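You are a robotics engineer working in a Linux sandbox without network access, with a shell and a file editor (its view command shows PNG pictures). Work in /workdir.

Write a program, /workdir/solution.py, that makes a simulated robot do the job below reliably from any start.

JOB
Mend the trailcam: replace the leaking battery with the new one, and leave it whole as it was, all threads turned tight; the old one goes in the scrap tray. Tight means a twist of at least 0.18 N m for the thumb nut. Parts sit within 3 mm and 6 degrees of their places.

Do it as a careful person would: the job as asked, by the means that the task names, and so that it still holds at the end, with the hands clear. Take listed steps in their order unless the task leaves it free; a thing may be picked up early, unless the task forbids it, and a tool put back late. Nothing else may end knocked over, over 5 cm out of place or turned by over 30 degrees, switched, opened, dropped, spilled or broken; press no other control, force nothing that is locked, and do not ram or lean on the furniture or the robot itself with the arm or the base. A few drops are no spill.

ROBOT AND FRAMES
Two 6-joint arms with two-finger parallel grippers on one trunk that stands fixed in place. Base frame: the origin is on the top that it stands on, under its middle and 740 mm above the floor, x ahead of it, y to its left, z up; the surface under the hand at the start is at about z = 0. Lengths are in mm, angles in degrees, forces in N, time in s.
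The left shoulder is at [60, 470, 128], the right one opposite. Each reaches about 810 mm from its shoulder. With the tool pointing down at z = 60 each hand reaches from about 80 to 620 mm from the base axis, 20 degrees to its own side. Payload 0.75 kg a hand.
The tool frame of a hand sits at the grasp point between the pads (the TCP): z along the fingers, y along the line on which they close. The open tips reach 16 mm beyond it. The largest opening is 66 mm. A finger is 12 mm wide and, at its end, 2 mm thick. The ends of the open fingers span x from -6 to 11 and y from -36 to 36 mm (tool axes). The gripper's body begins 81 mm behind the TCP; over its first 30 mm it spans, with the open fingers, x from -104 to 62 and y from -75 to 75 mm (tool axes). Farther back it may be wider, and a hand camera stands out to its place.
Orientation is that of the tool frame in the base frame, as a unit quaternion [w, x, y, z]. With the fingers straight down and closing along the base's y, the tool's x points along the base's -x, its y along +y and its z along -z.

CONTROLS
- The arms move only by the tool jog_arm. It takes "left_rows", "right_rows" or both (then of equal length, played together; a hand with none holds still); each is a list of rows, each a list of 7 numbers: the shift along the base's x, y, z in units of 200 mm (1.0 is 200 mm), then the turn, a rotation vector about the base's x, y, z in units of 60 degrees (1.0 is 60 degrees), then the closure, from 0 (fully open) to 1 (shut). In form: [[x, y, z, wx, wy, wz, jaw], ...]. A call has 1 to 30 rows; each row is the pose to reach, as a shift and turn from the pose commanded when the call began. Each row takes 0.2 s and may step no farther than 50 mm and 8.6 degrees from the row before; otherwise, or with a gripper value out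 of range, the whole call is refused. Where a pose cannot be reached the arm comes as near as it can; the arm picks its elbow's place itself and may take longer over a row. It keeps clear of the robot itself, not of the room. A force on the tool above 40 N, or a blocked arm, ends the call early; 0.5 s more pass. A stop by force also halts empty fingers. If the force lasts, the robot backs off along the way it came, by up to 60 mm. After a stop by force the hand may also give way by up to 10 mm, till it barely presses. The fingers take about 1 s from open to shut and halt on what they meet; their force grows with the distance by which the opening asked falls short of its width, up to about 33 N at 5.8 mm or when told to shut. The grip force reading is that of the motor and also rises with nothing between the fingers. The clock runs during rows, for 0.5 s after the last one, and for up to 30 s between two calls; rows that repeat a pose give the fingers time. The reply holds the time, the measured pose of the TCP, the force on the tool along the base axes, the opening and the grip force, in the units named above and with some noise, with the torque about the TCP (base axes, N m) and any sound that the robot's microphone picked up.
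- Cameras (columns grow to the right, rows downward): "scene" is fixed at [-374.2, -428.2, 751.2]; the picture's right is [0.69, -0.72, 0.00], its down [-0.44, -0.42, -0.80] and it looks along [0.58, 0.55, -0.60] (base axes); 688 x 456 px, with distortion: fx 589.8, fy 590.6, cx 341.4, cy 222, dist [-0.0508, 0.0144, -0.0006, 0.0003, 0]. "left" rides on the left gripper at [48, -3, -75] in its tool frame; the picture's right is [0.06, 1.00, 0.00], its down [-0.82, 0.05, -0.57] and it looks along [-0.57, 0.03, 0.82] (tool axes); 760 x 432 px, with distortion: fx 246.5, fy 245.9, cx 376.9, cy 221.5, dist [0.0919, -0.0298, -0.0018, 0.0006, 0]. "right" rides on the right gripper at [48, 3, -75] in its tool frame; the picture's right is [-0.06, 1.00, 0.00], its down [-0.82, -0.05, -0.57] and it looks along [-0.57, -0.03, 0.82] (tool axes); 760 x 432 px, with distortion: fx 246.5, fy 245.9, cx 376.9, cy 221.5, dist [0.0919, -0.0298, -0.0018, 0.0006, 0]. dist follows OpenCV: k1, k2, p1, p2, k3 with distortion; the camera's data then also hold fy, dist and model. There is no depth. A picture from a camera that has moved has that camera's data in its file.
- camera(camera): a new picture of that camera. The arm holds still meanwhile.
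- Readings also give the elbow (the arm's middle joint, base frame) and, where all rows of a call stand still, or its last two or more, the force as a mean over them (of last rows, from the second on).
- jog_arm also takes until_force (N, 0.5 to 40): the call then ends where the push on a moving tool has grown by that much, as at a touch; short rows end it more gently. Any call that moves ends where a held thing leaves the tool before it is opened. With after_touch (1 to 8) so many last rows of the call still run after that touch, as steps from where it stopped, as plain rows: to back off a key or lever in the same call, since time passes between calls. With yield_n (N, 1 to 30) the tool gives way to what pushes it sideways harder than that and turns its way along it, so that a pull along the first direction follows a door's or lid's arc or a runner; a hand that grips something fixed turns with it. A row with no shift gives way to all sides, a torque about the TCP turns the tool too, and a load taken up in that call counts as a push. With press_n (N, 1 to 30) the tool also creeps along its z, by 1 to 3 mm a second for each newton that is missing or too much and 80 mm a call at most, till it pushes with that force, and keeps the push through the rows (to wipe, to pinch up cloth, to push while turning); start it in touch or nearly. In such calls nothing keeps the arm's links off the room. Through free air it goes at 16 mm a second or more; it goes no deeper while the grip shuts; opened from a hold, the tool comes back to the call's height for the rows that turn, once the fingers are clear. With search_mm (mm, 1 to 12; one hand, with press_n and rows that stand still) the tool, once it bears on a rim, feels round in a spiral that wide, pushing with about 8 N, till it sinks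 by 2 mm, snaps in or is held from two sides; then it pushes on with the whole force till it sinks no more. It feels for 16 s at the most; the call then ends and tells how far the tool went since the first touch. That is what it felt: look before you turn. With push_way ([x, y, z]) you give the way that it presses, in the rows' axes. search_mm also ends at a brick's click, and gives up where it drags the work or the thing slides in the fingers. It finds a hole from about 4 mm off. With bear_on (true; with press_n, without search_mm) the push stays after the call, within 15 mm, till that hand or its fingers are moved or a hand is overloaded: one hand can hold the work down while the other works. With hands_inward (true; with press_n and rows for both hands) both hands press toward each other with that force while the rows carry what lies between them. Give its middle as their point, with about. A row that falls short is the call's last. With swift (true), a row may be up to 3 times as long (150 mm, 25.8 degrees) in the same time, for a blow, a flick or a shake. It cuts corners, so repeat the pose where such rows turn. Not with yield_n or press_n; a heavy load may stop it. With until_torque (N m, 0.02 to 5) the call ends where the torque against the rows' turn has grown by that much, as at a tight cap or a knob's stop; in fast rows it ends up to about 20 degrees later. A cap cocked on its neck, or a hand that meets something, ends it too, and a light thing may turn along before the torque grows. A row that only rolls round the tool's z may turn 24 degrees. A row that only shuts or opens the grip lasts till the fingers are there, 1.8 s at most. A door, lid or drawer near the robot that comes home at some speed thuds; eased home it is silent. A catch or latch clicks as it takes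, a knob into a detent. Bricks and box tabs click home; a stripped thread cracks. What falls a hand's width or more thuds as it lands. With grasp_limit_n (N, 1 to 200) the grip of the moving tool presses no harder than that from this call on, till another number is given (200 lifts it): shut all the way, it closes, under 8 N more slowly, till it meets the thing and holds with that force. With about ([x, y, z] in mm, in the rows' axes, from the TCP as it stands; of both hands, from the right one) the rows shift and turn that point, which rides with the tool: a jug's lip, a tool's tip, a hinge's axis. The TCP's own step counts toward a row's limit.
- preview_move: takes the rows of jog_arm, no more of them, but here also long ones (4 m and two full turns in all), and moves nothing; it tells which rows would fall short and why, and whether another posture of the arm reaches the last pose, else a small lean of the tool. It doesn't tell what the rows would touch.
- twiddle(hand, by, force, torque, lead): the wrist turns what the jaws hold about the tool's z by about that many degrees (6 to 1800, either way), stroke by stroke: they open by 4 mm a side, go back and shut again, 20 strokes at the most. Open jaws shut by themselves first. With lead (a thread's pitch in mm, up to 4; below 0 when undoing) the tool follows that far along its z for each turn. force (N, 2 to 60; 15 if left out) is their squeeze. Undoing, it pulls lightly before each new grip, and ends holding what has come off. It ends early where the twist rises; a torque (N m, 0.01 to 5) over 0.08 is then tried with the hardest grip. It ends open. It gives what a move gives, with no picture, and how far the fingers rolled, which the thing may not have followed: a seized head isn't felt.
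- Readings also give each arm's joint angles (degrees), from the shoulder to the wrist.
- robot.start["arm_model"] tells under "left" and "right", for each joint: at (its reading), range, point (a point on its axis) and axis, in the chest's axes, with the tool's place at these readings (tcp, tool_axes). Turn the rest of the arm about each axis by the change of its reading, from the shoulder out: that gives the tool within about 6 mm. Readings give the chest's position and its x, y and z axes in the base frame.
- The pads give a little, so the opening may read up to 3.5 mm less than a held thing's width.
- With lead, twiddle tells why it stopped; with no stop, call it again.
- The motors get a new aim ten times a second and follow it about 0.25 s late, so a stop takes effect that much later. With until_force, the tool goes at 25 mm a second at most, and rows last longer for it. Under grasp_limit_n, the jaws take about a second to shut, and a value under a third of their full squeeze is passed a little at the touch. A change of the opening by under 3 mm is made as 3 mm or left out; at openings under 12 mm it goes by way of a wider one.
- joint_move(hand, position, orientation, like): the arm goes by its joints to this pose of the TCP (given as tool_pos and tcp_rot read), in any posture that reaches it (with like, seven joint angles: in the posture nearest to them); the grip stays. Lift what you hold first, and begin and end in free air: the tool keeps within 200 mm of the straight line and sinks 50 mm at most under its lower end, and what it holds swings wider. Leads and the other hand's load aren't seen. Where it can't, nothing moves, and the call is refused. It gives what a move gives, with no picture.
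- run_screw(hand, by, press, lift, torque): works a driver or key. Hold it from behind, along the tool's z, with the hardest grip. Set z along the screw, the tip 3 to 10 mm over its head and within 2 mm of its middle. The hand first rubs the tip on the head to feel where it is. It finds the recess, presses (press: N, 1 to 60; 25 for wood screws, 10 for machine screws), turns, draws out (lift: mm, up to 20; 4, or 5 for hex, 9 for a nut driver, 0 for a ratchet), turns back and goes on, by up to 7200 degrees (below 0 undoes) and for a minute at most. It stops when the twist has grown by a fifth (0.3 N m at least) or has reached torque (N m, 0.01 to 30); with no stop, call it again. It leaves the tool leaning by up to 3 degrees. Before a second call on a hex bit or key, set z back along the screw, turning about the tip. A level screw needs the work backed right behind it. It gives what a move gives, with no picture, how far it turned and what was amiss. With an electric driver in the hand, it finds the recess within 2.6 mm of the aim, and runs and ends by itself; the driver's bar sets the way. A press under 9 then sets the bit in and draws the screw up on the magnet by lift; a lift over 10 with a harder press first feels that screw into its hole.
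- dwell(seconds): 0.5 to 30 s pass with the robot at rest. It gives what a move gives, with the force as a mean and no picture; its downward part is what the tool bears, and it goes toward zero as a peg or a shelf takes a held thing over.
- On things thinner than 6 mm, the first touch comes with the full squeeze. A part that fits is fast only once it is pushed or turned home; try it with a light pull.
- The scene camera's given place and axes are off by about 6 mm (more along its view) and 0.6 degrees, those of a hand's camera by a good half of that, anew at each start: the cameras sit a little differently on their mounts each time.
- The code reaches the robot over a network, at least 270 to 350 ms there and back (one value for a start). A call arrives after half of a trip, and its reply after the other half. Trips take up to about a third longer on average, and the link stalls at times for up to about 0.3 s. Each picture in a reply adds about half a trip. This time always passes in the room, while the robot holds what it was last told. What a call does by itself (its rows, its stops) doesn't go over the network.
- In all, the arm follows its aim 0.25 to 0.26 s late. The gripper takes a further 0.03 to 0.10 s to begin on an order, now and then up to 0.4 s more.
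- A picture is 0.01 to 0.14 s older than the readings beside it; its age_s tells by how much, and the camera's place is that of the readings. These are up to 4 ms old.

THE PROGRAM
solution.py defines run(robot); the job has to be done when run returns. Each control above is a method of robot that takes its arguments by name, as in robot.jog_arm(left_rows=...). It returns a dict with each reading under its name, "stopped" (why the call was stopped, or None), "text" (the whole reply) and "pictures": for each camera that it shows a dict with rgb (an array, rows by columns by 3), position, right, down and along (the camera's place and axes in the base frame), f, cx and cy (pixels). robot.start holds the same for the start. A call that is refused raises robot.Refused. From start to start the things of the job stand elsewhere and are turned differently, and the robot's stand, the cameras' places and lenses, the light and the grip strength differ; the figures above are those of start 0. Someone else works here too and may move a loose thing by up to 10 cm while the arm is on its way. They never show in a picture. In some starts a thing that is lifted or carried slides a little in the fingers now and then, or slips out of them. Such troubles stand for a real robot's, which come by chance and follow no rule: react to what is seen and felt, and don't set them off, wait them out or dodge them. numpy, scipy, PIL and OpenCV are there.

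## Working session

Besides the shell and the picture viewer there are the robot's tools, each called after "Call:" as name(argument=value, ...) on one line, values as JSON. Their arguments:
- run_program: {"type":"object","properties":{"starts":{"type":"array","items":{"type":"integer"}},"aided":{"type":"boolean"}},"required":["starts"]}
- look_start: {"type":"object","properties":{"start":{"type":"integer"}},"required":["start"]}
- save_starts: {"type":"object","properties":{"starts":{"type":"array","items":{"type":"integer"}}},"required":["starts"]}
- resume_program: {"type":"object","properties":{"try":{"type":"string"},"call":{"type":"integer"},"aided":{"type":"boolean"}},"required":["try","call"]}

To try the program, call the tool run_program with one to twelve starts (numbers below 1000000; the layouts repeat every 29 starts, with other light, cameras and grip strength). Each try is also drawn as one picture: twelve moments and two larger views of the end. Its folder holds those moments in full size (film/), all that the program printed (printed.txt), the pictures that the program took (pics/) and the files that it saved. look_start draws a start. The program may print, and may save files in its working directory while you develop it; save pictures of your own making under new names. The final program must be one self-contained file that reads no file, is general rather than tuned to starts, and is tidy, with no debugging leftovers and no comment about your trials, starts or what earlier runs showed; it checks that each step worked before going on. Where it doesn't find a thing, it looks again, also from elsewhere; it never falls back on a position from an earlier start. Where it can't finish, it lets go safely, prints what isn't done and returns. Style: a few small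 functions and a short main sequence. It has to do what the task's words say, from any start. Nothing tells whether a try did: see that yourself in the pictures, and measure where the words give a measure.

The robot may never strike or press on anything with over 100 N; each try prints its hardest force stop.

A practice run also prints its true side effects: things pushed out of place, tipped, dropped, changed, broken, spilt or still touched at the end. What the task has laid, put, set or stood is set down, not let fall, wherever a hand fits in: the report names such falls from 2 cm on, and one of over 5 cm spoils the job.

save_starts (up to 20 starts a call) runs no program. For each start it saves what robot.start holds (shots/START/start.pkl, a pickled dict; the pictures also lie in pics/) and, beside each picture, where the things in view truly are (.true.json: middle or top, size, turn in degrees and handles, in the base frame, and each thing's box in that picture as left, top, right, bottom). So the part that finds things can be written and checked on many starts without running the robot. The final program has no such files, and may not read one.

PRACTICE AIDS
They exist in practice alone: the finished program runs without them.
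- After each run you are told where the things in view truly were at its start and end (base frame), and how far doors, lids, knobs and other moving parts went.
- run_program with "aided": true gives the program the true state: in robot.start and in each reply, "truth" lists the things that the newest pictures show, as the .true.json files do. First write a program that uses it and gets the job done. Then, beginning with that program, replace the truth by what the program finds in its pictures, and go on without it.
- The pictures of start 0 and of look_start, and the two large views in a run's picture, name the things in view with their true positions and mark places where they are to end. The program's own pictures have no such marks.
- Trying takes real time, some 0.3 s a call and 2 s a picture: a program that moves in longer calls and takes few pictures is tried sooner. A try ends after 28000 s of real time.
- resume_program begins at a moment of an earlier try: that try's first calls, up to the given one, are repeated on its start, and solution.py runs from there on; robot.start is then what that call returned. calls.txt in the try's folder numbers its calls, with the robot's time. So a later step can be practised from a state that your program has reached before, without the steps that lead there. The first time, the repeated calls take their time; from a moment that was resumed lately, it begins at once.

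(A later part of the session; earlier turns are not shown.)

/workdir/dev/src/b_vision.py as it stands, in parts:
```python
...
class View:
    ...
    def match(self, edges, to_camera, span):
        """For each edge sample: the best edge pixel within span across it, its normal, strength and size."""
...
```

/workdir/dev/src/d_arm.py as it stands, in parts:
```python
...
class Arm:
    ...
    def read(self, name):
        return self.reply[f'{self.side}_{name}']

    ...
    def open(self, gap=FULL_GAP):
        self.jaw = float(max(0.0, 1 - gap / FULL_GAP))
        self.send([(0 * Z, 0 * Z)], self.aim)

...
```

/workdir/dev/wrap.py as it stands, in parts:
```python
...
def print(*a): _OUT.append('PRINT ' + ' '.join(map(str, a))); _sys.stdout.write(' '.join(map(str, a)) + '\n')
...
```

View /workdir/pics/a.png

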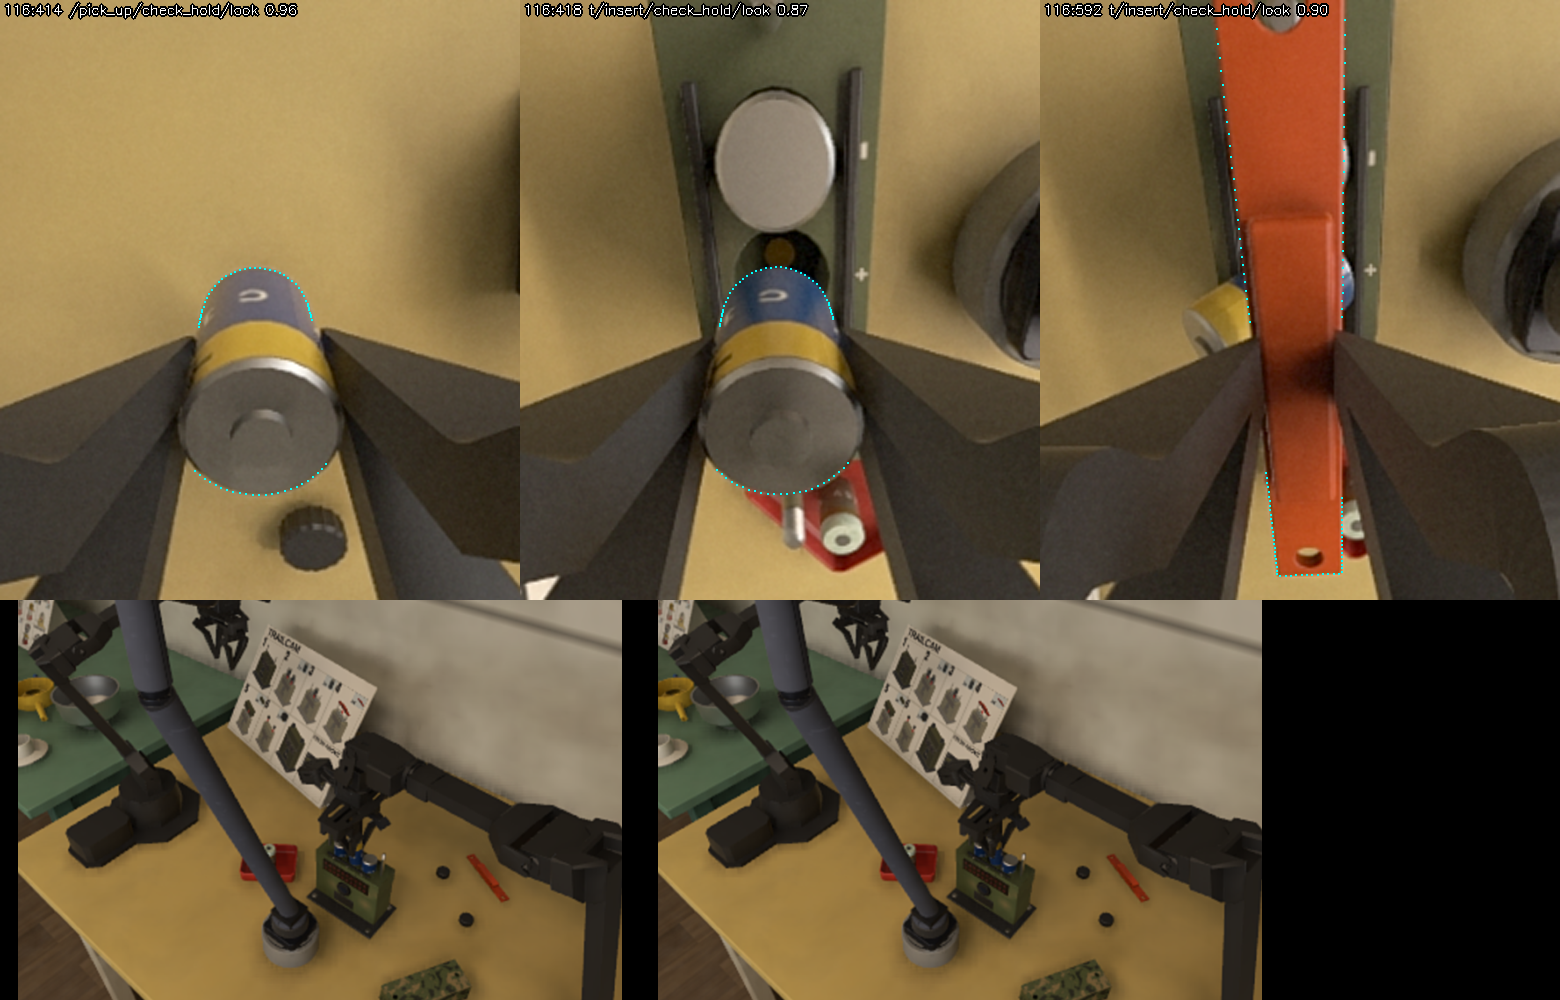

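```bash
cd /workdir/dev && cat > /tmp/st.py <<'EOF'
import glob,re,numpy as np
R={3:[],6:[]}
for d in glob.glob('/workdir/runs/0[23][35]_*/out.txt'):
    L=open(d).read().split('\n'); z=None
    for a,b in zip(L,L[1:]):
        m=re.match(r'\s+# move to \[(.*?)\] err \[(.*?)\].*press (\S+)',b)
        if m:
            g,e=[np.array(x.split(),float) for x in m.groups()[:2]]
            if 'insert/lower' in a and z is not None and e[2]<2: R[6 if z-g[2]>4.5 else 3].append(np.hypot(*e[:2]))
            z=g[2]+e[2]
for k,v in R.items(): print(k,len(v),np.percentile(v,[50,75,90,97,100]).round(2))
EOF
python3 /tmp/st.py; awk '/PRINT fit cover: stopped/{f=1} f' ../runs/033_start115/out.txt | grep -E "PRINT|check_hold cover|hover left cover" | cut -c1-150;  awk '/PRINT fit cover: stopped/{f=1} f' ../runs/033_start115/out.txt | grep -B1 "# lower" | grep -v "^--" | paste - - | sed 's/dq.*press//; s/ *# //g' | head -32; grep "# survey" ../runs/033_start115/out.txt
```

```text
3 796 [0.63 0.91 1.27 1.65 2.4 ]
6 233 [0.61 0.95 1.26 1.6  2.11]
PRINT fit cover: stopped in row 13 (left hand): the held thing left the tool; the commanded pose is now the measured one
      # hover left cover [272.2 473.8   0.5] yaw 89.1 z [0. 0. 1.] grip [272.2 473.8  35.5] yaw 89.1 z [ 0.  0. -1.]
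      # check_hold cover [-0.53 -0.27 -5.89] [-0.02 -2.28  0.26]
      # check_hold cover [-0.88 -0.27 -6.  ] [ 0.02 -2.43  0.27]
PRINT fit cover: it does not go in
      # check_hold cover [-1.69 -0.24 -8.43] [ 0.08 -2.78  0.28]
      # hover left cover [271.9 470.    2.1] yaw 89.5 z [0. 0. 1.] grip [271.9 470.   37.1] yaw 89.5 z [ 0.  0. -1.]
      # check_hold cover [-1.39 -0.2   0.22] [-0.02 -0.77  0.39]
      # check_hold cover [-1.65 -0.32  0.16] [-0.23 -0.88  0.39]
PRINT fit thumb nut: it has been moved
PRINT The trailcam is mended.
move to [187.3 120.4 179.3] err [0. 0. 3.]  4.0	lower left 16.4
move to [187.1 121.3 178.9] err [ 0.3 -1.   3. ]  2.9	lower left 16.0
move to [187.1 119.3 166.9] err [-0.1 -0.3  2.5]  3.8	lower left 3.5
move to [186.5 119.9 166.5] err [-0.  -0.9  3. ]  2.7	lower left 3.5
move to [187.8 118.9 166.3] err [-0.2  0.1  3. ]  2.8	lower left 3.4
move to [186.6 120.4 168.5] err [-0.1 -0.9  2.9]  4.8	lower left 5.4
move to [188.2 120.7 166.3] err [-1.2 -1.4  2.9]  4.6	lower left 3.3
move to [188.6 119.5 166. ] err [-1.1 -0.1  3. ]  2.8	lower left 3.1
move to [186.6 121.1 166.3] err [-0.1 -1.5  2.9]  5.2	lower left 3.3
move to [187.6 117.9 168.4] err [1.3 2.2 3. ]  2.7	lower left 5.4
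move to [186.1 119.9 165.9] err [0.5 0.1 3. ]  5.6	lower left 3.0
move to [188.  121.3 166.4] err [-1.2 -1.   2.7]  6.0	lower left 3.2
move to [188.6 118.5 168.3] err [0.3 0.9 2.9]  2.8	lower left 5.3
move to [186.5 117.7 165.7] err [1.8 0.5 3. ]  2.8	lower left 2.8
move to [185.6 118.7 165.8] err [ 0.9 -0.1  3. ]  5.4	lower left 2.9
move to [186.2 121.2 169.8] err [ 0.1 -0.5  3. ]  3.5	lower left 6.9
move to [188.6 120.5 169.7] err [ 0.3 -0.2  2.9]  3.2	lower left 6.6
move to [187.2 121.9 169.6] err [-0.8 -1.3  3. ]  5.9	lower left 6.7
move to [187.3 117.3 165.5] err [0.6 1.1 3. ]  4.6	lower left 2.6
move to [188.2 119.4 165.5] err [-0.5  0.4  3. ]  3.5	lower left 2.5
move to [269.7 471.8  42.4] err [2.4 0.4 2.9]  4.8	lower left 2.0
move to [187.5 119.5 172.9] err [0.1 0.4 3.1]  5.8	lower left 16.2
move to [187.6 119.  160.9] err [-0.3 -0.2  3. ]  4.6	lower left 4.1
move to [186.5 119.6 160.8] err [ 0.5 -0.8  3. ]  5.5	lower left 4.0
move to [188.2 119.1 161. ] err [ 0.3 -0.2  2.9]  5.9	lower left 4.1
move to [187.1 120.6 163. ] err [-1.  -1.6  2.7]  3.3	lower left 5.9
move to [188.3 120.2 161. ] err [-1.1 -1.   2.8]  5.5	lower left 4.0
move to [186.4 120.2 160.8] err [ 0.3 -0.7  2.7]  3.4	lower left 3.7
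move to [188.1 118.  160.7] err [1.  1.5 3. ]  3.9	lower left 3.8
move to [187.7 121.  160.6] err [ 0.6 -0.6  3. ]  6.0	lower left 3.8
move to [187.3 117.6 156.4] err [0.9 1.  3. ]  5.4	lower left -0.4
move to [187.7 117.7 180.3] err [0.8 0.6 2.9]  6.7	lower left -0.2
      # survey left [187.6 117.7   0. ] yaw 88.8 z [0. 0. 1.] [ 0.    0.   -0.88  0.81 -0.   -0.   -0.48 -0.84 -0.42 -1.2  -0.61 -4.26 -0.21  0.2   0.22  0.37  0.05 -0.07]
      # survey right [187.6 117.7   0. ] yaw 88.8 z [0. 0. 1.] [-11.13  -2.65   4.67  -0.14   0.22  -1.71  -0.24  -0.07   0.19   2.12   1.66  -0.61   0.3    0.04  -0.12  -0.13   0.13  -0.01]
```

```bash
cd /workdir/dev && grep -B22 -A8 "lower left 44.3" ../runs/033_start112/out.txt | cut -c1-150; grep -E "contact bar|# survey" ../runs/033_start112/out.txt | grep -v "sightings\|best_" | head -8 | cut -c1-170
```

```text
235 remove/take/take_off/lift/move t=521.1 l p=[134.1, 69.7, 212.7] j7=-14.7 F=[1.6, -6.4, 3.1] Tz=-0.01 gap=12.7/33.1 
      # move to [154.   76.5 210.1] err [ 0.1 -1.5  2.4] dq [-0.07  0.11 -0.61  0.07  0.23 -0.27] press 0
236 remove/set_down/travel/move t=523.9 l p=[134.0, 68.6, 221.0] j7=-14.6 F=[-0.1, -2.9, -0.3] Tz=-0.01 gap=12.7/32.6 
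      # move to [154.1  75.  219. ] err [-0.1 -1.1  1.7] dq [ 0.03 -0.04 -0.26 -0.17 -0.07 -0.07] press None
237 remove/set_down/travel/move t=527.2 l p=[353.4, 156.5, 217.5] j7=-66.1 F=[-9.1, 7.6, -5.7] Tz=0.05 gap=12.7/33.0 
238 remove/set_down/travel/move t=530.6 l p=[516.9, 222.1, 219.2] j7=-97.8 F=[-3.2, 1.5, -2.0] Tz=0.05 gap=12.7/33.1 
      # move to [526.1 241.1 219. ] err [-1.4  0.3  4.3] dq [ 0.01 -0.22 -0.45 -0.1   0.55 -0.02] press None
239 remove/set_down/travel/move t=532.6 l p=[531.4, 215.0, 196.4] j7=-97.8 F=[8.4, -4.4, 3.6] Tz=0.01 gap=12.7/32.7 
      # move to [540.3 234.1 197.8] err [-0.7  0.9  2.8] dq [-0.01 -1.18  1.63  0.19 -1.03  0.02] press None
240 remove/set_down/travel/move t=535.4 l p=[532.5, 211.5, 66.2] j7=-97.7 F=[9.0, -3.9, 3.8] Tz=-0.02 gap=12.7/33.1 
      # move to [540.3 234.1  65.1] err [ 2.2 -0.9  5.2] dq [ 0.07 -0.27 -0.52 -0.12  0.06 -0.09] press None
241 remove/set_down/check_hold/look PICTURE left
      # fit share 0.94 n 114 x [-0.95 -0.18  0.43 -0.    0.22  0.02]
      # fit share 0.94 n 113 x [-0.94 -0.18  0.43 -0.01  0.23  0.02]
      # fit share 0.94 n 114 x [-0.95 -0.18  0.43 -0.01  0.22  0.02]
      # check_hold contact bar [-1.33  0.12 -0.63] [ 0.18  0.39 -0.04]
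242 remove/set_down/move t=538.5 l p=[535.6, 210.1, 55.1] j7=-97.7 F=[-1.4, 0.6, 11.3] Tz=-0.04 gap=12.7/32.8 {'hardest press of base, trunk or arm so
      # move to [540.6 235.   36.6] err [ 5.1 -3.2 22.6] dq [-0.02 -2.13 -0.51 -0.04 -0.16 -0.03] press None
243 remove/set_down/lower/move t=541.0 l p=[533.5, 212.4, 63.2] j7=-97.7 F=[-3.3, 1.7, 5.6] Tz=0.0 gap=12.7/33.3 {'hardest press of base, trunk or arm
      # move to [540.6 235.   56.3] err [ 2.9 -0.9 11.2] dq [ 0.01 -0.96 -0.43  0.17  0.01 -0.16] press 0.0
244 remove/set_down/lower/move t=543.2 l p=[531.2, 213.3, 64.7] j7=-98.0 F=[6.1, -3.5, 7.1] Tz=0.0 gap=12.7/33.4 {'hardest press of base, trunk or arm
      # move to [540.6 235.   64.4] err [0.6 0.1 4.5] dq [ 0.04 -0.41 -0.13  0.02  0.13  0.2 ] press 3.5
      # lower left 44.3
245 remove/set_down/move t=544.9 l p=[530.9, 212.8, 65.6] j7=-98.0 F=[12.4, -5.1, 3.7] Tz=0.03 gap=12.7/32.8 {'hardest press of base, trunk or arm so 
      # move to [541.2 235.   68.9] err [-0.3 -0.5  0.9] dq [-0.07 -0.19  0.16  0.03 -0.14 -0.07] press 0
246 remove/set_down/let_go/open t=546.1 l p=[530.3, 214.2, 65.6] j7=-97.9 F=[-0.9, 0.8, 0.9] Tz=0.03 gap=27.9/0.1 {'hardest press of base, trunk or ar
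247 remove/set_down/let_go/move t=548.2 l p=[530.0, 214.0, 81.4] j7=-97.9 F=[8.6, -4.2, 2.4] Tz=0.0 gap=27.9/0.1 {'hardest press of base, trunk or arm
      # move to [540.4 235.9  86.8] err [-0.4 -0.3 -1.1] dq [-0.02  0.17 -0.09 -0.09  0.15  0.05] press None
248 scrap/check_leak/travel/move t=550.4 l p=[529.8, 216.9, 197.7] j7=-97.9 F=[-18.5, 9.8, -7.8] Tz=0.04 gap=27.9/0.1 {'hardest press of base, trunk o
      # move to [539.9 235.6 200.2] err [-2.   1.2  1.8] dq [ 0.02 -0.58  0.71  0.01  0.06 -0.05] press None
249 scrap/check_leak/travel/move t=552.1 l p=[521.3, 221.0, 204.8] j7=-97.9 F=[-9.2, 5.1, -6.3] Tz=-0.03 gap=27.9/0.1 {'hardest press of base, trunk o
      # survey left [153.8  76.2   0. ] yaw 92.3 z [0. 0. 1.] [ 0.    0.    1.41  1.01 -0.04  0.    0.96 -0.68 -0.2   4.12  0.54 -3.7  -0.   -0.28  0.03 -0.19 -0.05 -0.06
      # check_hold contact bar [-1.33  0.12 -0.63] [ 0.18  0.39 -0.04]
      # survey right [153.8  76.2   0. ] yaw 92.3 z [0. 0. 1.] [44.16  3.66  3.32 -0.32  0.04  1.91  0.21 -0.07 -0.06  0.17  2.82 -2.28  0.09  0.02 -0.09 -0.1  -0.06 -0.0
      # spot contact bar True [538.7 236.6  45.2] yaw 56.0 z [0. 0. 1.]
      # hover left contact bar [538.7 236.6  45.2] yaw 56.0 z [0. 0. 1.] grip [538.7 236.6  69.2] yaw 56.0 z [ 0.  0. -1.]
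      # likeness contact bar 0.62
PRINT fit contact bar: the fingers did not close on it
      # spot contact bar True [538.8 235.8  45.2] yaw 58.0 z [0. 0. 1.]
```

```bash
cd /workdir/dev; wc -l src/*; cat src/a_geom.py src/c_things.py
```

```text
   61 src/a_geom.py
  199 src/b_vision.py
  116 src/c_things.py
  263 src/d_arm.py
  305 src/e_bench.py
  374 src/f_job.py
 1318 total
from operator import itemgetter

import cv2
import numpy as np
from scipy.spatial import ConvexHull
from scipy.spatial.transform import Rotation

X, Y, Z = np.eye(3)
DOWN = np.diag([1.0, -1, -1, 1])  # turns an upright frame into that of a hand with its fingers down


class Failed(Exception):
    """A step that cannot be finished."""


class Mishap(Failed):
    """A step that went wrong and can be tried again."""


# ---------------------------------------------------------------- frames

def frame(at=(0, 0, 0), turn=(0, 0, 0)):
    """4x4 pose from a place and a rotation vector in degrees."""
    pose = np.eye(4)
    pose[:3, :3] = cv2.Rodrigues(np.radians(np.array(turn, float)))[0]
    pose[:3, 3] = at
    return pose


def upright(x, y, z=0.0, yaw=0.0):
    return frame((x, y, z), Z * yaw)


def raised(pose, by):
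    return frame(Z * by) @ pose


def inv(pose):
    return np.linalg.inv(pose)


def apply(pose, points):
    return np.asarray(points, float) @ pose[:3, :3].T + pose[:3, 3]


def turn_between(a, b):
    """Rotation vector (base axes, degrees) that takes pose a's axes to pose b's."""
    return Rotation.from_matrix(b[:3, :3] @ a[:3, :3].T).as_rotvec(degrees=True)


def heading(vector):
    return np.degrees(np.arctan2(vector[1], vector[0]))


def wrap(angle):
    return (angle + 180) % 360 - 180


def norm(vectors):
    return np.linalg.norm(vectors, axis=-1)

# ---------------------------------------------------------------- the things

GRID = np.stack(np.meshgrid(np.arange(-150, 700, 6.0), np.arange(-750, 750, 6.0), 0), -1)[:, :, 0]
SQUARES = GRID.reshape(-1, 3)  # the table, square by square
STUD_X, STUD_TOP, TRAY_FLOOR, PAD_MIDDLE = 56, 177, 4, 3
BODY = [block(150, 90, 0, 3), block(133, 51.3, 3, 94), block(136, 52, 94, 125)]
NUT = [drum(13.15, 6, 16.7), drum(8, 0, 6)]
COVER = [block(136, 52, 0, 40)]
BAR = [block(60, 14, 4.5, 12.5), block(126, 18, 0, 4.5)]
CELL = [drum(13, 0, 48), drum(4, 48, 50)]
TRAY = [drum(8, 0, 25, [(x, y) for x in (-47, 47) for y in (-34.5, 34.5)])]


class Thing:
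    """Its frame is at the middle of its foot, x along its length. pose: where it stands on the table, if known."""

    def __init__(self, name, solids, colour):
        self.name, self.pose = name, None
        self.shape(solids, colour)

    def shape(self, solids, colour):
        self.solids, self.colour = solids, colour
        self.length, self.width, self.height = np.ptp(np.vstack([solid.corners for solid in solids]), axis=0)
        self.round = self.length < 1.1 * self.width
        top = solids[0].corners[:, 2].max()
        self.patch = [drum(self.width / 2, top - 2, top)] if self.round else solids  # what shows its colour


class Part(Thing):
    """A thing that belongs at place (x, z) on the trailcam. It is held across its first solid, at grip_height.

    Heights over its place: from entry on it is clear of the trailcam; under home it is past all that could hold
    it up; rise is where it now sits, None while it is off.
    """

    def __init__(self, name, solids, colour, place, grip_height, entry, home, rise=0):
        super().__init__(name, solids, colour)
        self.place, self.entry, self.home, self.rise = upright(place[0], 0, place[1]), entry, home, rise
        self.grip_height, self.grip_width = grip_height, np.ptp(solids[0].corners[:, 1])
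        self.grip, self.lying = frame(Z * grip_height) @ DOWN, False


class Battery(Part):
    """It stands plus end up. If it lies, x is toward its minus end, and it is gripped aslant, so as to be stood up."""

    FALLEN = frame((25, 0, 13), -Y * 90)
    ASLANT = upright(-11, 0, 12.5) @ DOWN @ frame(turn=Y * 35) @ frame(-Z * 12)

    def __init__(self, name, x, grip_height=53.5, rise=0):
        super().__init__(name, CELL, 'grey', (x, 97), grip_height, entry=50, home=20, rise=rise)
        self.grip = self.straight = frame(-X * PAD_MIDDLE) @ self.grip

    def regard_as(self, lying):
        self.shape(*([solid.at(self.FALLEN) for solid in CELL], 'label') if lying else (CELL, 'grey'))
        self.grip, self.lying = self.ASLANT if lying else self.straight, lying
        self.grip_height = self.grip[2, 3]


def climb(view, thing, pose):
    """Moves a guess of a thing's pose uphill in likeness."""
    best = view.likeness(thing, pose)
    ways = np.array([(1, 0, 0, 0), (0, 1, 0, 0)] + [(0, 0, 0, 1)] * (not thing.round))
    for stride in (16, 8, 8, 4, 2, 12, 6, 3, 1.5, 1):
        for way in np.vstack([ways, -ways]):
            score = view.likeness(thing, pose @ upright(*stride * way))
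            if score > best:
                best, pose = score, pose @ upright(*stride * way)
    return best, pose


def sightings(view, thing, where=True):
    """Poses on these squares at which the picture seems to show the thing, with their likeness, the best first."""
    floor, found = 0 if thing.pose is None else thing.pose[2, 3], []
    patches = view.shows(thing.colour, SQUARES + Z * (floor + thing.patch[0].corners[:, 2].mean())) & where
    count, labels = cv2.connectedComponents(np.uint8(patches).reshape(GRID.shape[:2]), connectivity=4)
    for patch in (GRID[labels == label] for label in range(1, count)):
        if 36 * len(patch) > 0.25 * thing.length * thing.width:
            guesses = [upright(*patch.mean(0)[:2], floor, yaw) for yaw in range(0, 1 if thing.round else 180, 15)]
            guesses.sort(key=lambda pose: -view.likeness(thing, pose))
            found.append(max((climb(view, thing, pose) for pose in guesses[:3]), key=itemgetter(0)))
    return sorted(found, key=itemgetter(0), reverse=True)


def measure(view, thing, pose, spread, drops=(0,)):
    """The thing's pose by its outline, sought near this pose and so far below; unchanged if no outline fits."""
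    def posed(x):
        return pose @ frame(x[:3] + Z * (thing.height - 6), x[3:]) @ frame(-Z * (thing.height - 6))
    fits = [view.fit(lambda to_camera: view.outline(thing.solids, to_camera), lambda x: inv(view.pose) @ posed(x),
                     np.zeros(6), np.diag(np.square(spread)), np.array([0, 0, -drop, 0, 0, 0.0])) for drop in drops]
    share, x, _ = max(fits, key=lambda fit: fit[0] - 0.01 * norm(fit[1]))
    return posed(x) if share > 0.65 else pose


def locate(views, part, seat, others):
    """The pose of the part over its seat, upright or askew among these other solids; None if it isn't seen there."""
    def posed(x):
        return seat @ frame(x[:3] + Z * part.height / 2, X * x[3]) @ frame(turn=(0, *x[4:])) @ frame(-Z * part.height / 2)

    def in_view(view, to_camera):
        edges = view.outline(part.solids, to_camera)
        points = apply(view.pose @ to_camera, edges[:, 0])
        return edges[~np.any([solid.meets(points, view.pose[:3, 3], 0.98) for solid in others], axis=0)]

    def refine(x, spans):
        for span in spans:
            doubt, shares = np.diag([25, 25, 25, 60, 30, 0.01 if part.round else 30]), []
            for view in views:
                share, x, doubt = view.fit(lambda to_camera: in_view(view, to_camera),
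                                           lambda x: inv(view.pose) @ posed(x), x, doubt, spans=[span])
                shares.append(share)
        return np.mean(shares) * (x[2] > -4 and abs(x[0]) < 20), x  # not on a neighbour or the body itself
    fits = sorted((refine(np.array([0, y, z, tilt, 0, 0.0]), (14, 8, 4)) for y in (-10, 0, 10)
                   for z in range(0, part.entry + 5, 10) for tilt in range(-80, 81, 20)), key=itemgetter(0))
    share, x = max((refine(x, (8, 5, 3, 2)) for _, x in fits[-12:]), key=itemgetter(0))
    return posed(x) if share > 0.6 else None
```

```bash
cd /workdir/dev; cat src/b_vision.py src/d_arm.py
```

```text
# ---------------------------------------------------------------- outlines in pictures

class Solid:
    """A convex piece of a thing, with sample points along its edges."""

    def __init__(self, corners):
        self.corners = np.array(corners, float)
        hull = ConvexHull(self.corners)
        self.planes = np.unique(hull.equations.round(6), axis=0)
        samples = []
        for i, others in enumerate(hull.neighbors):
            for j in others[others > i]:
                one, two = hull.equations[[i, j], :3]
                if one @ two < 0.9999:
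                    a, b = self.corners[np.intersect1d(hull.simplices[i], hull.simplices[j])]
                    count = int(np.ceil(norm(b - a) / 1.5))
                    samples += [(a + (b - a) * (k + 0.5) / count, (b - a) / norm(b - a), one, two)
                                for k in range(count)]
        self.samples = np.array(samples)

    def at(self, pose):
        return Solid(apply(pose, self.corners))

    def rim(self, eye):
        """Point, tangent and outward direction of the edges that bound the solid as seen from eye."""
        facing = np.einsum('nij,nj->ni', self.samples[:, 2:], eye - self.samples[:, 0]) > 0
        point, tangent, one, two = self.samples[facing[:, 0] != facing[:, 1]].transpose(1, 0, 2)
        outward = np.cross(tangent, eye - point)
        outward *= (np.sign((outward * (one + two)).sum(1)) / (norm(outward) + 1e-9))[:, None]
        return np.stack([point, tangent, outward], 1)

    def meets(self, points, eye, reach=np.inf):
        """Whether the line of sight through each point meets the solid, within reach times the point's distance."""
        height = self.planes[:, :3] @ eye + self.planes[:, 3]
        slope = (points - eye) @ self.planes[:, :3].T + 1e-9
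        cross = -height / slope
        return np.where(slope < 0, cross, 0).max(1) < np.where(slope > 0, cross, reach).min(1)


def block(length, width, low, high):
    return Solid([(x * length / 2, y * width / 2, z) for x in (-1, 1) for y in (-1, 1) for z in (low, high)])


def drum(radius, low, high, centres=((0, 0),)):
    """An upright cylinder, or with several centres a block with rounded corners."""
    return Solid([(x + radius * np.cos(a), y + radius * np.sin(a), z)
                  for x, y in centres for a in np.radians(range(0, 360, 10)) for z in (low, high)])


def sample(image, pixels):
    """Image values at pixels (any leading shape); zero outside."""
    flat = np.asarray(pixels, np.float32).reshape(-1, 2)
    padded = np.resize(flat, (len(flat) // 1000 + 1, 1000, 2))
    values = cv2.remap(image, padded, None, cv2.INTER_LINEAR).reshape(-1, *image.shape[2:])
    return values[:len(flat)].reshape(pixels.shape[:-1] + image.shape[2:])


def closed(mask, size):
    """The mask with its gaps of up to this size filled."""
    return cv2.morphologyEx(np.uint8(mask), cv2.MORPH_CLOSE, np.ones((size, size)))


def joined(mask, seeds):
    """The pieces of the mask that hold a seed."""
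    labels = cv2.connectedComponents(mask, connectivity=4)[1]
    return mask & np.isin(labels, labels[seeds])


def colour_masks(rgb):
    """Masks of the colours that matter, judged against the yellow table in the same picture."""
    logs = np.log(cv2.GaussianBlur(rgb, (0, 0), 0.8) + 6)
    warm, yellow, light = logs[..., 0] - logs[..., 1], logs[..., 1] - logs[..., 2], logs.mean(2)
    table = (yellow > min(0.3, yellow.max() - 0.1)) & (abs(warm - 0.2) < 0.25) & (light > np.median(light))
    warm, yellow, light = (tone - np.median(tone[table]) for tone in (warm, yellow, light))
    table = closed((abs(warm - 0.02) < 0.13) & (abs(yellow - 0.02) < 0.22) & (light > -1.0), 3)
    green = closed((warm < -0.09) & (yellow > -0.38) & (light < -0.25), 3)
    grey = closed((yellow < -0.22) & (warm < 0.1), 3)
    gold, dull = (yellow > 0.25) & (warm < 0.25), (warm < -0.06) & (light < -0.1)
    return {'table': joined(table, closed(1 - table, 35) == 0),  # without the small drawings on the leaflet
            'green': closed(1 - closed(1 - green, 3), 15),  # with the spots of the camouflage
            'label': closed(grey | gold | dull, 15),  # the side of a battery
            'red': closed(warm > 0.33, 3),
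            'grey': grey}


class View:
    """A picture with its lens. pose is the camera's place; clear masks out the fingers."""

    CHANNELS = np.array([[0.4, 1.0, 0.0], [0.45, -1.0, 1.0], [0.15, 0.0, -1.0]], np.float32)  # light, red, yellow

    def __init__(self, picture):
        self.rgb = cv2.GaussianBlur(np.asarray(picture['rgb'], np.float32), (0, 0), 0.7)
        self.focal = np.array([picture['f'], picture.get('fy', picture['f'])])
        self.centre = np.array([picture['cx'], picture['cy']])
        self.dist = np.array(picture.get('dist', np.zeros(5)), float)
        self.pose = frame(picture['position'])
        self.pose[:3, :3] = Rotation.from_matrix([picture[key] for key in ('right', 'down', 'along')]).as_matrix().T
        self.clear = np.zeros(self.rgb.shape[:2], np.uint8)
        self.clear[3:-3, 3:-3] = 1
        self.colours = colour_masks(self.rgb)

    def pixels(self, points):
        """Pixels of points given in the camera's frame."""
        k1, k2, p1, p2, k3 = self.dist
        x, y = points[:, :2].T / np.maximum(points[:, 2], 1.0)
        r2 = np.minimum(x * x + y * y, 3.2)
        gain = 1 + r2 * (k1 + r2 * (k2 + r2 * k3))
        bent = np.c_[x * gain + 2 * p1 * x * y + p2 * (r2 + 2 * x * x),
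                     y * gain + 2 * p2 * x * y + p1 * (r2 + 2 * y * y)]
        return np.clip(bent * self.focal + self.centre, -2e4, 2e4)

    def shows(self, colour, points):
        """Which of these points are in sight and have the colour."""
        return sample(self.colours[colour] & self.clear, self.pixels(apply(inv(self.pose), points))) > 0

    def tone(self, points):
        """The typical red, green and blue at these points."""
        return np.median(sample(self.rgb, self.pixels(apply(inv(self.pose), points))), axis=0)

    def outline(self, solids, to_camera):
        """Samples of a thing's silhouette, where this picture should show it."""
        eye = inv(to_camera)[:3, 3]
        edges = np.concatenate([solid.rim(eye) for solid in solids])
        edges = edges[sample(self.clear, self.pixels(apply(to_camera, edges[:, 0]))) > 0]
        for solid in solids:
            edges = edges[~solid.meets(edges[:, 0] + 0.5 * edges[:, 2], eye)]
        return edges

    def trace(self, edges, to_camera):
        """Edge samples in the picture: pixel, unit tangent, outward unit normal, and pixels per mm of edge."""
        at = self.pixels(apply(to_camera, edges[:, 0]))
        along, outward = (self.pixels(apply(to_camera, edges[:, 0] + edges[:, k])) - at for k in (1, 2))
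        size = norm(along) + 1e-9
        along /= size[:, None]
        across = along[:, ::-1] * (1, -1)
        return at, along, across * np.sign((across * outward).sum(1, keepdims=True)), size

    def match(self, edges, to_camera, span):
        """For each edge sample: the best edge pixel within span across it, its normal, strength and size."""
        at, along, across, size = self.trace(edges, to_camera)
        steps = np.arange(-span - 1.5, span + 1.6, 0.5)
        line = at[:, None] + steps[:, None] * across[:, None]
        tone = sum(sample(self.rgb, line + k * along[:, None]) for k in (-1.5, 0, 1.5)) @ self.CHANNELS / 3
        change = tone[:, 4:] - tone[:, :-4]
        slope, free = norm(change), sample(self.clear, line) > 0
        before, here, after = slope[:, :-2], slope[:, 1:-1], slope[:, 2:]
        peak = (here >= before) & (here > after) & free[:, :-6] & free[:, 6:]
        onto_table = np.where(change[:, 1:-1, 2] > 0, 1, 0.25)
        contrast = peak * here * onto_table / (tone[..., 0].mean(1, keepdims=True) + 20)
        best = np.arange(len(at)), (contrast * np.exp(-(steps[3:-3] / span) ** 2)).argmax(1)
        refine = (after - before)[best] / np.maximum(2 * here - before - after, 1e-3)[best] / 4
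        offset = steps[3:-3][best[1]] + np.clip(refine, -0.25, 0.25)
        strength = np.clip((contrast[best] - 0.04) / 0.12, 0, 1)
        return at + offset[:, None] * across, across, strength, np.minimum(size, 1.5)

    def fit(self, outline, to_camera, mean, doubt, start=None, spans=(10, 7, 5, 3, 2, 2)):
        """Finds the parameters x, of this prior mean and covariance, that lay an outline on the picture's edges.

        to_camera(x) is the thing's pose in the camera and outline(pose) its edge samples.
        Returns the share of the outline that lies on an edge, x, and the covariance of x.
        """
        x, prior = mean if start is None else start, np.linalg.inv(doubt)
        for span in spans:
            edges = outline(to_camera(x))
            if len(edges) < 15:
                return 0.0, mean, doubt
            found, across, strength, size = self.match(edges, to_camera(x), span)
            miss, *nudged = [((self.pixels(apply(to_camera(x + nudge), edges[:, 0])) - found) * across).sum(1)
                             for nudge in np.vstack([0 * x, np.eye(len(x)) * 0.01])]
            slopes, step = (np.transpose(nudged) - miss[:, None]) / 0.01, 0 * x
            for cut in np.linspace(1.5, 0.6, 6) * span:
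                weight = 0.3 * strength * size * np.clip(1 - ((miss + slopes @ step) / cut) ** 2, 0, 1) ** 2
                known = slopes.T * weight @ slopes + prior
                step = -np.linalg.solve(known, slopes.T @ (weight * miss) + prior @ (x - mean))
            x = x + step
        share = np.average((abs(miss + slopes @ step) < 1.0) & (strength > 0.2), weights=size)
        return share, x, np.linalg.inv(known)

    def likeness(self, thing, pose):
        """How well the thing's colour fills its silhouette at this pose and stays out of a ring round it."""
        to_camera = inv(self.pose) @ pose
        shapes = [self.pixels(apply(to_camera, solid.corners)) for solid in thing.patch]
        ring = int(np.clip(7 * self.focal[0] / norm(to_camera[:3, 3]), 3, 15))
        low = np.clip(np.vstack(shapes).min(0) - ring - 1, 0, None).astype(int)
        high = np.clip(np.vstack(shapes).max(0) + ring + 2, 0, None).astype(int)
        window = np.s_[low[1]:high[1], low[0]:high[0]]
        clear, colour = self.clear[window], self.colours[thing.colour][window]
        if not clear.any():
            return 0.0
        inside = np.zeros_like(clear)
        hulls = [cv2.convexHull(np.int32((shape - low) * 8)) for shape in shapes]
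        for hull in hulls:
            cv2.fillConvexPoly(inside, hull, 1, shift=3)
        around = (cv2.dilate(inside, np.ones((2 * ring + 1,) * 2)) - inside) & clear
        area = max(inside.sum(), max(map(cv2.contourArea, hulls)) / 64)
        inside &= clear
        return (inside & colour).sum() / max(inside.sum(), 0.75 * area) - (around & colour).sum() / (around.sum() + 1)


# ---------------------------------------------------------------- an arm

UPPER_ARM, ELBOW_BEND, FOREARM, HAND = 305.85, 11.227, 300.0, 199.7
TIP, FULL_GAP, TRUNK_RADIUS = 18.4, 66.0, 31
MOUNTS = {'left': frame((47.9, -2.9, -73.6), (-28.07, -26.43, 83.65)),
          'right': frame((48.1, 2.9, -74.8), (-26.86, -28.54, 90.21))}
FINGER_EDGE = np.array([(17.7, 19.7, -28.1), (9.0, -0.3, 16.5), (-1.3, -0.35, 16.5), (-16.7, 3.4, -32.5)])
FINGER_ROOT = np.array([(31, 70, -50), (-25, 5.4, -59), (-25, 70, -59)])
JOINT_SLACK = np.array([0.2, 0.65, 0.45, 0.1, 0.3, 0.25])


def forward(joints):
    """The tool's pose, seen from the shoulder."""
    swing, lift, elbow, twist, wrist, roll = joints
    return (frame(turn=Z * swing) @ frame(turn=Y * (lift + ELBOW_BEND)) @ frame(Z * UPPER_ARM, Y * (elbow - ELBOW_BEND))
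            @ frame(Z * FOREARM, Z * twist) @ frame(turn=Y * wrist) @ frame(Z * HAND, Z * roll))


def backward(pose):
    """The joints, elbow up, for a pose seen from the shoulder."""
    wrist = apply(pose, -Z * HAND)
    span, swing = norm(wrist), heading(wrist)
    lean = heading((wrist[2], norm(wrist[:2])))
    upper, fore = (np.degrees(np.arccos(min(1, (a * a + span * span - b * b) / (2 * a * span))))
                   for a, b in ((UPPER_ARM, FOREARM), (FOREARM, UPPER_ARM)))
    rest = inv(frame(turn=Z * swing) @ frame(turn=Y * (lean + fore))) @ pose
    return np.array([swing, lean - upper - ELBOW_BEND, upper + fore + ELBOW_BEND, heading(rest[:2, 2]),
                     np.degrees(np.arccos(rest[2, 2])), heading((-rest[2, 0], rest[2, 1]))])


def yielding(joints, press):
    """How far the soft joints give under the arm's weight while the hand presses down with this force."""
    upper, fore = np.sin(np.radians(joints[1] + np.array([ELBOW_BEND, joints[2]])))
    return np.array([0, 1.05 * upper + 0.53 * fore - 0.05 * press * (upper + fore), (0.4 - 0.05 * press) * fore, 0, 0, 0])


def finger_outline():
    edges = []
    for side in (-1, 1):
        corners = (FINGER_EDGE + Y * FULL_GAP / 2) * (1, side, 1)
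        edges += [(a + (b - a) * part, (b - a) / norm(b - a), -side * Y)
                  for a, b in zip(corners, corners[1:]) for part in np.linspace(0.1, 0.9, 24)]
    return np.array(edges)


class Arm:
    """One arm with its camera. Poses are true ones: the readings are corrected by what the pictures have shown.

    errors holds the shift and turn of the arm's stand, the offsets of its joints, the shift and turn of its
    camera, and the shift and turn by which the reading of one picture is off.
    """

    SPREAD = np.array([30, 30, 6, 0.7, 0.7, 3] + [1, 1, 1, 3, 2.5, 2] + [0.5, 0.5, 0.7, 0.25, 0.25, 0.25]
                      + [0.2, 0.2, 0.2, 0.05, 0.05, 0.05])

    def __init__(self, robot, side):
        self.robot, self.side, self.reply = robot, side, robot.start
        self.outward = 1 if side == 'left' else -1
        self.shoulder = frame((60, 470 * self.outward, 128))
        self.forget_errors()
        self.mount = MOUNTS[side]
        self.bias, self.slack = np.zeros(6), JOINT_SLACK.copy()
        self.aim, self.jaw = None, 0.0
        self.calibrated = False
        self.load, self.hold = None, None

    def forget_errors(self):
        self.errors, self.doubt = np.zeros(24), np.diag(self.SPREAD ** 2)

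    def read(self, name):
        return self.reply[f'{self.side}_{name}']

    @property
    def joints(self):
        pose = frame(self.read('tool_pos'), Rotation.from_quat(np.roll(self.read('tcp_rot'), -1)).as_rotvec(True))
        return backward(inv(self.shoulder) @ pose)

    @property
    def pose(self):
        return self.stand(self.errors) @ forward(self.joints + self.errors[6:12])

    @property
    def holding(self):
        return self.load is not None and self.read('finger_gap') > self.load.grip_width - 5

    def stand(self, errors):
        return self.shoulder @ frame(errors[:3], errors[3:6])

    def solve(self, pose):
        return backward(inv(self.stand(self.errors)) @ pose) - self.errors[6:12]

    def reaches(self, pose):
        _, _, elbow, twist, wrist, roll = abs(self.solve(pose))
        to_trunk = norm(np.linspace(self.shoulder[:2, 3], apply(pose, -Z * HAND)[:2], 20)).min()
        return 28 < elbow < 160 and twist < 80 and 20 < wrist < 122 and roll < 165 and to_trunk > TRUNK_RADIUS + 40

    def facing(self, point, roll):
        """The pose at this point with the fingers down and the wrist at this roll."""
        return upright(*point, heading(point - self.shoulder[:3, 3]) + 180 - roll) @ DOWN

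    def drawn_in(self, pose):
        """The pose, shifted toward the shoulder and eased at the wrist as far as the joints demand."""
        for _ in range(150):
            _, _, elbow, _, wrist, roll = self.solve(pose)
            if elbow < 32:
                pose = frame((self.shoulder - pose)[:3, 3] * (0.005, 0.005, 0)) @ pose
            elif wrist > 123:
                pose = pose @ frame(turn=-0.5 * frame(turn=-Z * roll)[:3, 1])
            else:
                break
        return pose

    def camera(self, errors, joints):
        return (self.stand(errors) @ forward(joints + errors[6:12])
                @ frame(errors[12:15] + errors[18:21], errors[15:18] + errors[21:]) @ self.mount)

    def look(self):
        view = View(self.robot.camera(camera=self.side)['pictures'][self.side])
        view.joints = backward(inv(self.shoulder) @ view.pose @ inv(MOUNTS[self.side]))
        view.pose = self.camera(self.errors, view.joints)
        for side in (-1, 1):
            corners = (np.vstack([FINGER_EDGE, FINGER_ROOT]) + Y * self.read('finger_gap') / 2) * (1, side, 1)
            hull = cv2.convexHull(np.int32(view.pixels(apply(inv(self.mount), corners))))
            cv2.fillConvexPoly(view.clear, hull, 0)
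            cv2.polylines(view.clear, [hull], True, 0, 7)
        return view

    def find_mount(self):
        """Finds where the camera sits on the hand, by the open fingers in its picture."""
        view, edges = View(self.robot.camera(camera=self.side)['pictures'][self.side]), finger_outline()
        fits = [view.fit(lambda pose: edges, lambda x: inv(frame(x[:3], x[3:]) @ MOUNTS[self.side]), np.zeros(6),
                         np.diag([8, 4, 11, 0.06, 0.06, 0.06]), np.array([a, b, 0.0, 0, 0, 0]))
                for a in (-6, -2, 2, 6) for b in (-3, 0, 3)]
        share, x, _ = max(fits, key=itemgetter(0))
        if share > 0.6:
            self.mount = frame(x[:3], x[3:]) @ MOUNTS[self.side]
        return share > 0.6

    def register(self, view, solids, place):
        """Corrects the arm's errors by a thing of known place in the picture. Returns how well it fits, or 0."""
        def fit(start):
            return view.fit(lambda pose: view.outline(solids, pose), lambda x: inv(self.camera(x, view.joints)) @ place,
                            self.errors, self.doubt, start, (14, 10, 7, 5, 3, 2, 2))
        share, errors, doubt = fit(self.errors)
        if share < 0.9:
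            share, errors, doubt = fit(errors)
        if share < 0.78:
            return 0
        self.errors[:18], self.doubt[:18, :18] = errors[:18], doubt[:18, :18]
        self.doubt[:3, :3] += 0.01 * np.eye(3)
        return share

    def anchor(self):
        """Shifts and turns the frame of all poses so that the arm stands where it should. Returns that change."""
        stand = frame(self.errors[:3], self.errors[3:6])
        level = upright(*self.errors[:2], 0, self.errors[5])
        self.errors[:6] = 0, 0, self.errors[2], *turn_between(np.eye(4), inv(level) @ stand)
        return self.shoulder @ inv(level) @ inv(self.shoulder)

    def correct_height(self, by):
        """Takes in that the fingertips lie lower, by so much, than the camera made them out to be."""
        if abs(by) > 5:
            self.calibrated = False
            raise Mishap('touch and sight disagree')
        self.errors[[2, 14]] -= by

    def send(self, rows, aim, **limits):
        """Plays rows of shift and turn that lead to this aim. Returns whether they ended at the torque asked."""
        rows = [[*map(float, shift / 200), *map(float, turn / 60), self.jaw] for shift, turn in rows]
        self.reply = self.robot.jog_arm(**{f'{self.side}_rows': rows}, **limits)
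        stopped = self.reply['stopped']
        self.aim = self.joints if stopped else aim
        if stopped and 'torque' not in stopped:
            raise Mishap(stopped)
        return bool(stopped)

    def reset_aim(self):
        """In free air: commands the pose that holds the arm where it is, so that the command is known."""
        joints = self.joints
        self.aim, self.bias = joints - yielding(joints, 0), np.zeros(6)
        pose = self.shoulder @ forward(self.aim)
        self.reply = self.robot.joint_move(hand=self.side, position=pose[:3, 3].tolist(),
                                           orientation=np.roll(Rotation.from_matrix(pose[:3, :3]).as_quat(), 1).tolist())

    def move(self, goal, pace=30.0, press=None):
        """Goes straight to a pose, leading each joint by its sag and friction. press: the force that it is to bear."""
        start, end = self.joints, self.solve(goal)
        here, there = forward(start)[:3, 3], forward(end)[:3, 3]
        turn = abs(end - start)[[0, 3, 5]].sum() + abs((end - start)[[1, 2, 4]].sum())
        count = int(max(norm(there - here) / pace, turn / 6.5)) + 1
        aims, way, last = [], np.zeros(6), start
        for part in np.r_[np.linspace(0, 1, count + 1)[1:], 1, 1]:
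            pose = forward(start + (end - start) * part)
            pose[:3, 3] = here + (there - here) * part
            joints = backward(pose)
            way, last = np.clip(way + (joints - last) / 0.1, -1, 1), joints
            aims.append(joints - yielding(joints, press or 0) + self.bias + way * self.slack)
        aims.append(aims[-1] - way * self.slack)
        for part in np.array_split(aims, len(aims) // 24 + 1):
            origin = forward(self.aim)
            self.send([((pose - origin)[:3, 3], turn_between(origin, pose)) for pose in map(forward, part)], part[-1])
        if 'out of reach' in self.reply['text']:
            self.reset_aim()
        elif press is None:
            short = np.clip(end - self.joints, -0.6, 0.6) * (abs(way) > 0.9)
            self.bias += 0.3 * short
            self.slack = np.clip(self.slack + 0.2 * short * way, 0.4 * JOINT_SLACK, 1.8 * JOINT_SLACK)

    def travel(self, goal):
        """Goes to a pose; unless it is close by, high enough for the fingers and their load to clear the trailcam."""
        height = STUD_TOP + 18 + (self.load.grip_height if self.load else TIP)

        def way_up(pose):
            rise = height - pose[2, 3]
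            straight = max([0] + [by for by in np.linspace(0, rise, 30) if self.reaches(raised(pose, by))])
            return [raised(pose, straight)] * bool(straight > 3) + [self.drawn_in(raised(pose, rise))] * bool(rise > straight + 3)
        close = norm((goal - self.pose)[:2, 3]) < 38 and norm(turn_between(self.pose, goal)) < 12
        for pose in [goal] if close else way_up(self.pose) + way_up(goal)[::-1] + [goal]:
            self.move(pose, 22 if self.load else 32)

    def settle(self, goal, tip=10.0, within=0.5):
        """Brings the point that lies tip beyond the TCP onto the goal's axis. The last bit is left to the wrist,
        which is finer than the arm. Returns the goal with the slight lean that this takes."""
        point, leaned = apply(goal, Z * tip), goal
        for _ in range(8):
            self.move(leaned, 15)
            wrist = apply(self.pose, -Z * HAND)
            leaned = goal.copy()
            if norm((wrist - apply(goal, -Z * HAND)) * (1, 1, 1.8)) < 2.3:
                axis = (point - wrist) / norm(point - wrist)
                leaned = frame(turn=np.degrees(np.cross(goal[:3, 2], axis))) @ goal
                leaned[:3, 3] = wrist + axis * HAND
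                if norm((apply(self.pose, Z * tip) - point)[:2]) < within:
                    break
        return raised(leaned, goal[2, 3] - leaned[2, 3])

    def lower(self, goal, force):
        """Feels its way down toward and past the goal till it bears with this force. Returns the height left."""
        press, gained = 0.0, 0.0
        start = left = self.pose[2, 3] - goal[2, 3]
        while (press < force - 3 or gained > 0.6) and left > -8:
            step = 6 if press == 0 and 9 < left < start - 9 else 3
            self.move(raised(goal, left - step), step / 2, press)
            gained, left = left - self.pose[2, 3] + goal[2, 3], self.pose[2, 3] - goal[2, 3]
            press = np.clip(press + 1.5 * (step - max(gained, 0)) - 1, 0, force - 3)
        return left

    def roll(self, by, rest=0, **limits):
        """Rolls the wrist alone, clockwise from above, and rests. Returns whether it ended at the torque asked."""
        axis, angles = forward(self.aim)[:3, 2], np.linspace(0, by, int(abs(by) / 21) + 2)[1:]
        rows = [(0 * Z, axis * angle) for angle in [*angles, *[by] * rest]]
        return self.send(rows, self.aim + (0, 0, 0, 0, 0, by), **limits)

    def open(self, gap=FULL_GAP):
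        self.jaw = float(max(0.0, 1 - gap / FULL_GAP))
        self.send([(0 * Z, 0 * Z)], self.aim)

    def shut(self, force=200):
        self.jaw = 1.0
        self.send([(0 * Z, 0 * Z)], self.aim, grasp_limit_n=force)
        return self.read('finger_gap')
```

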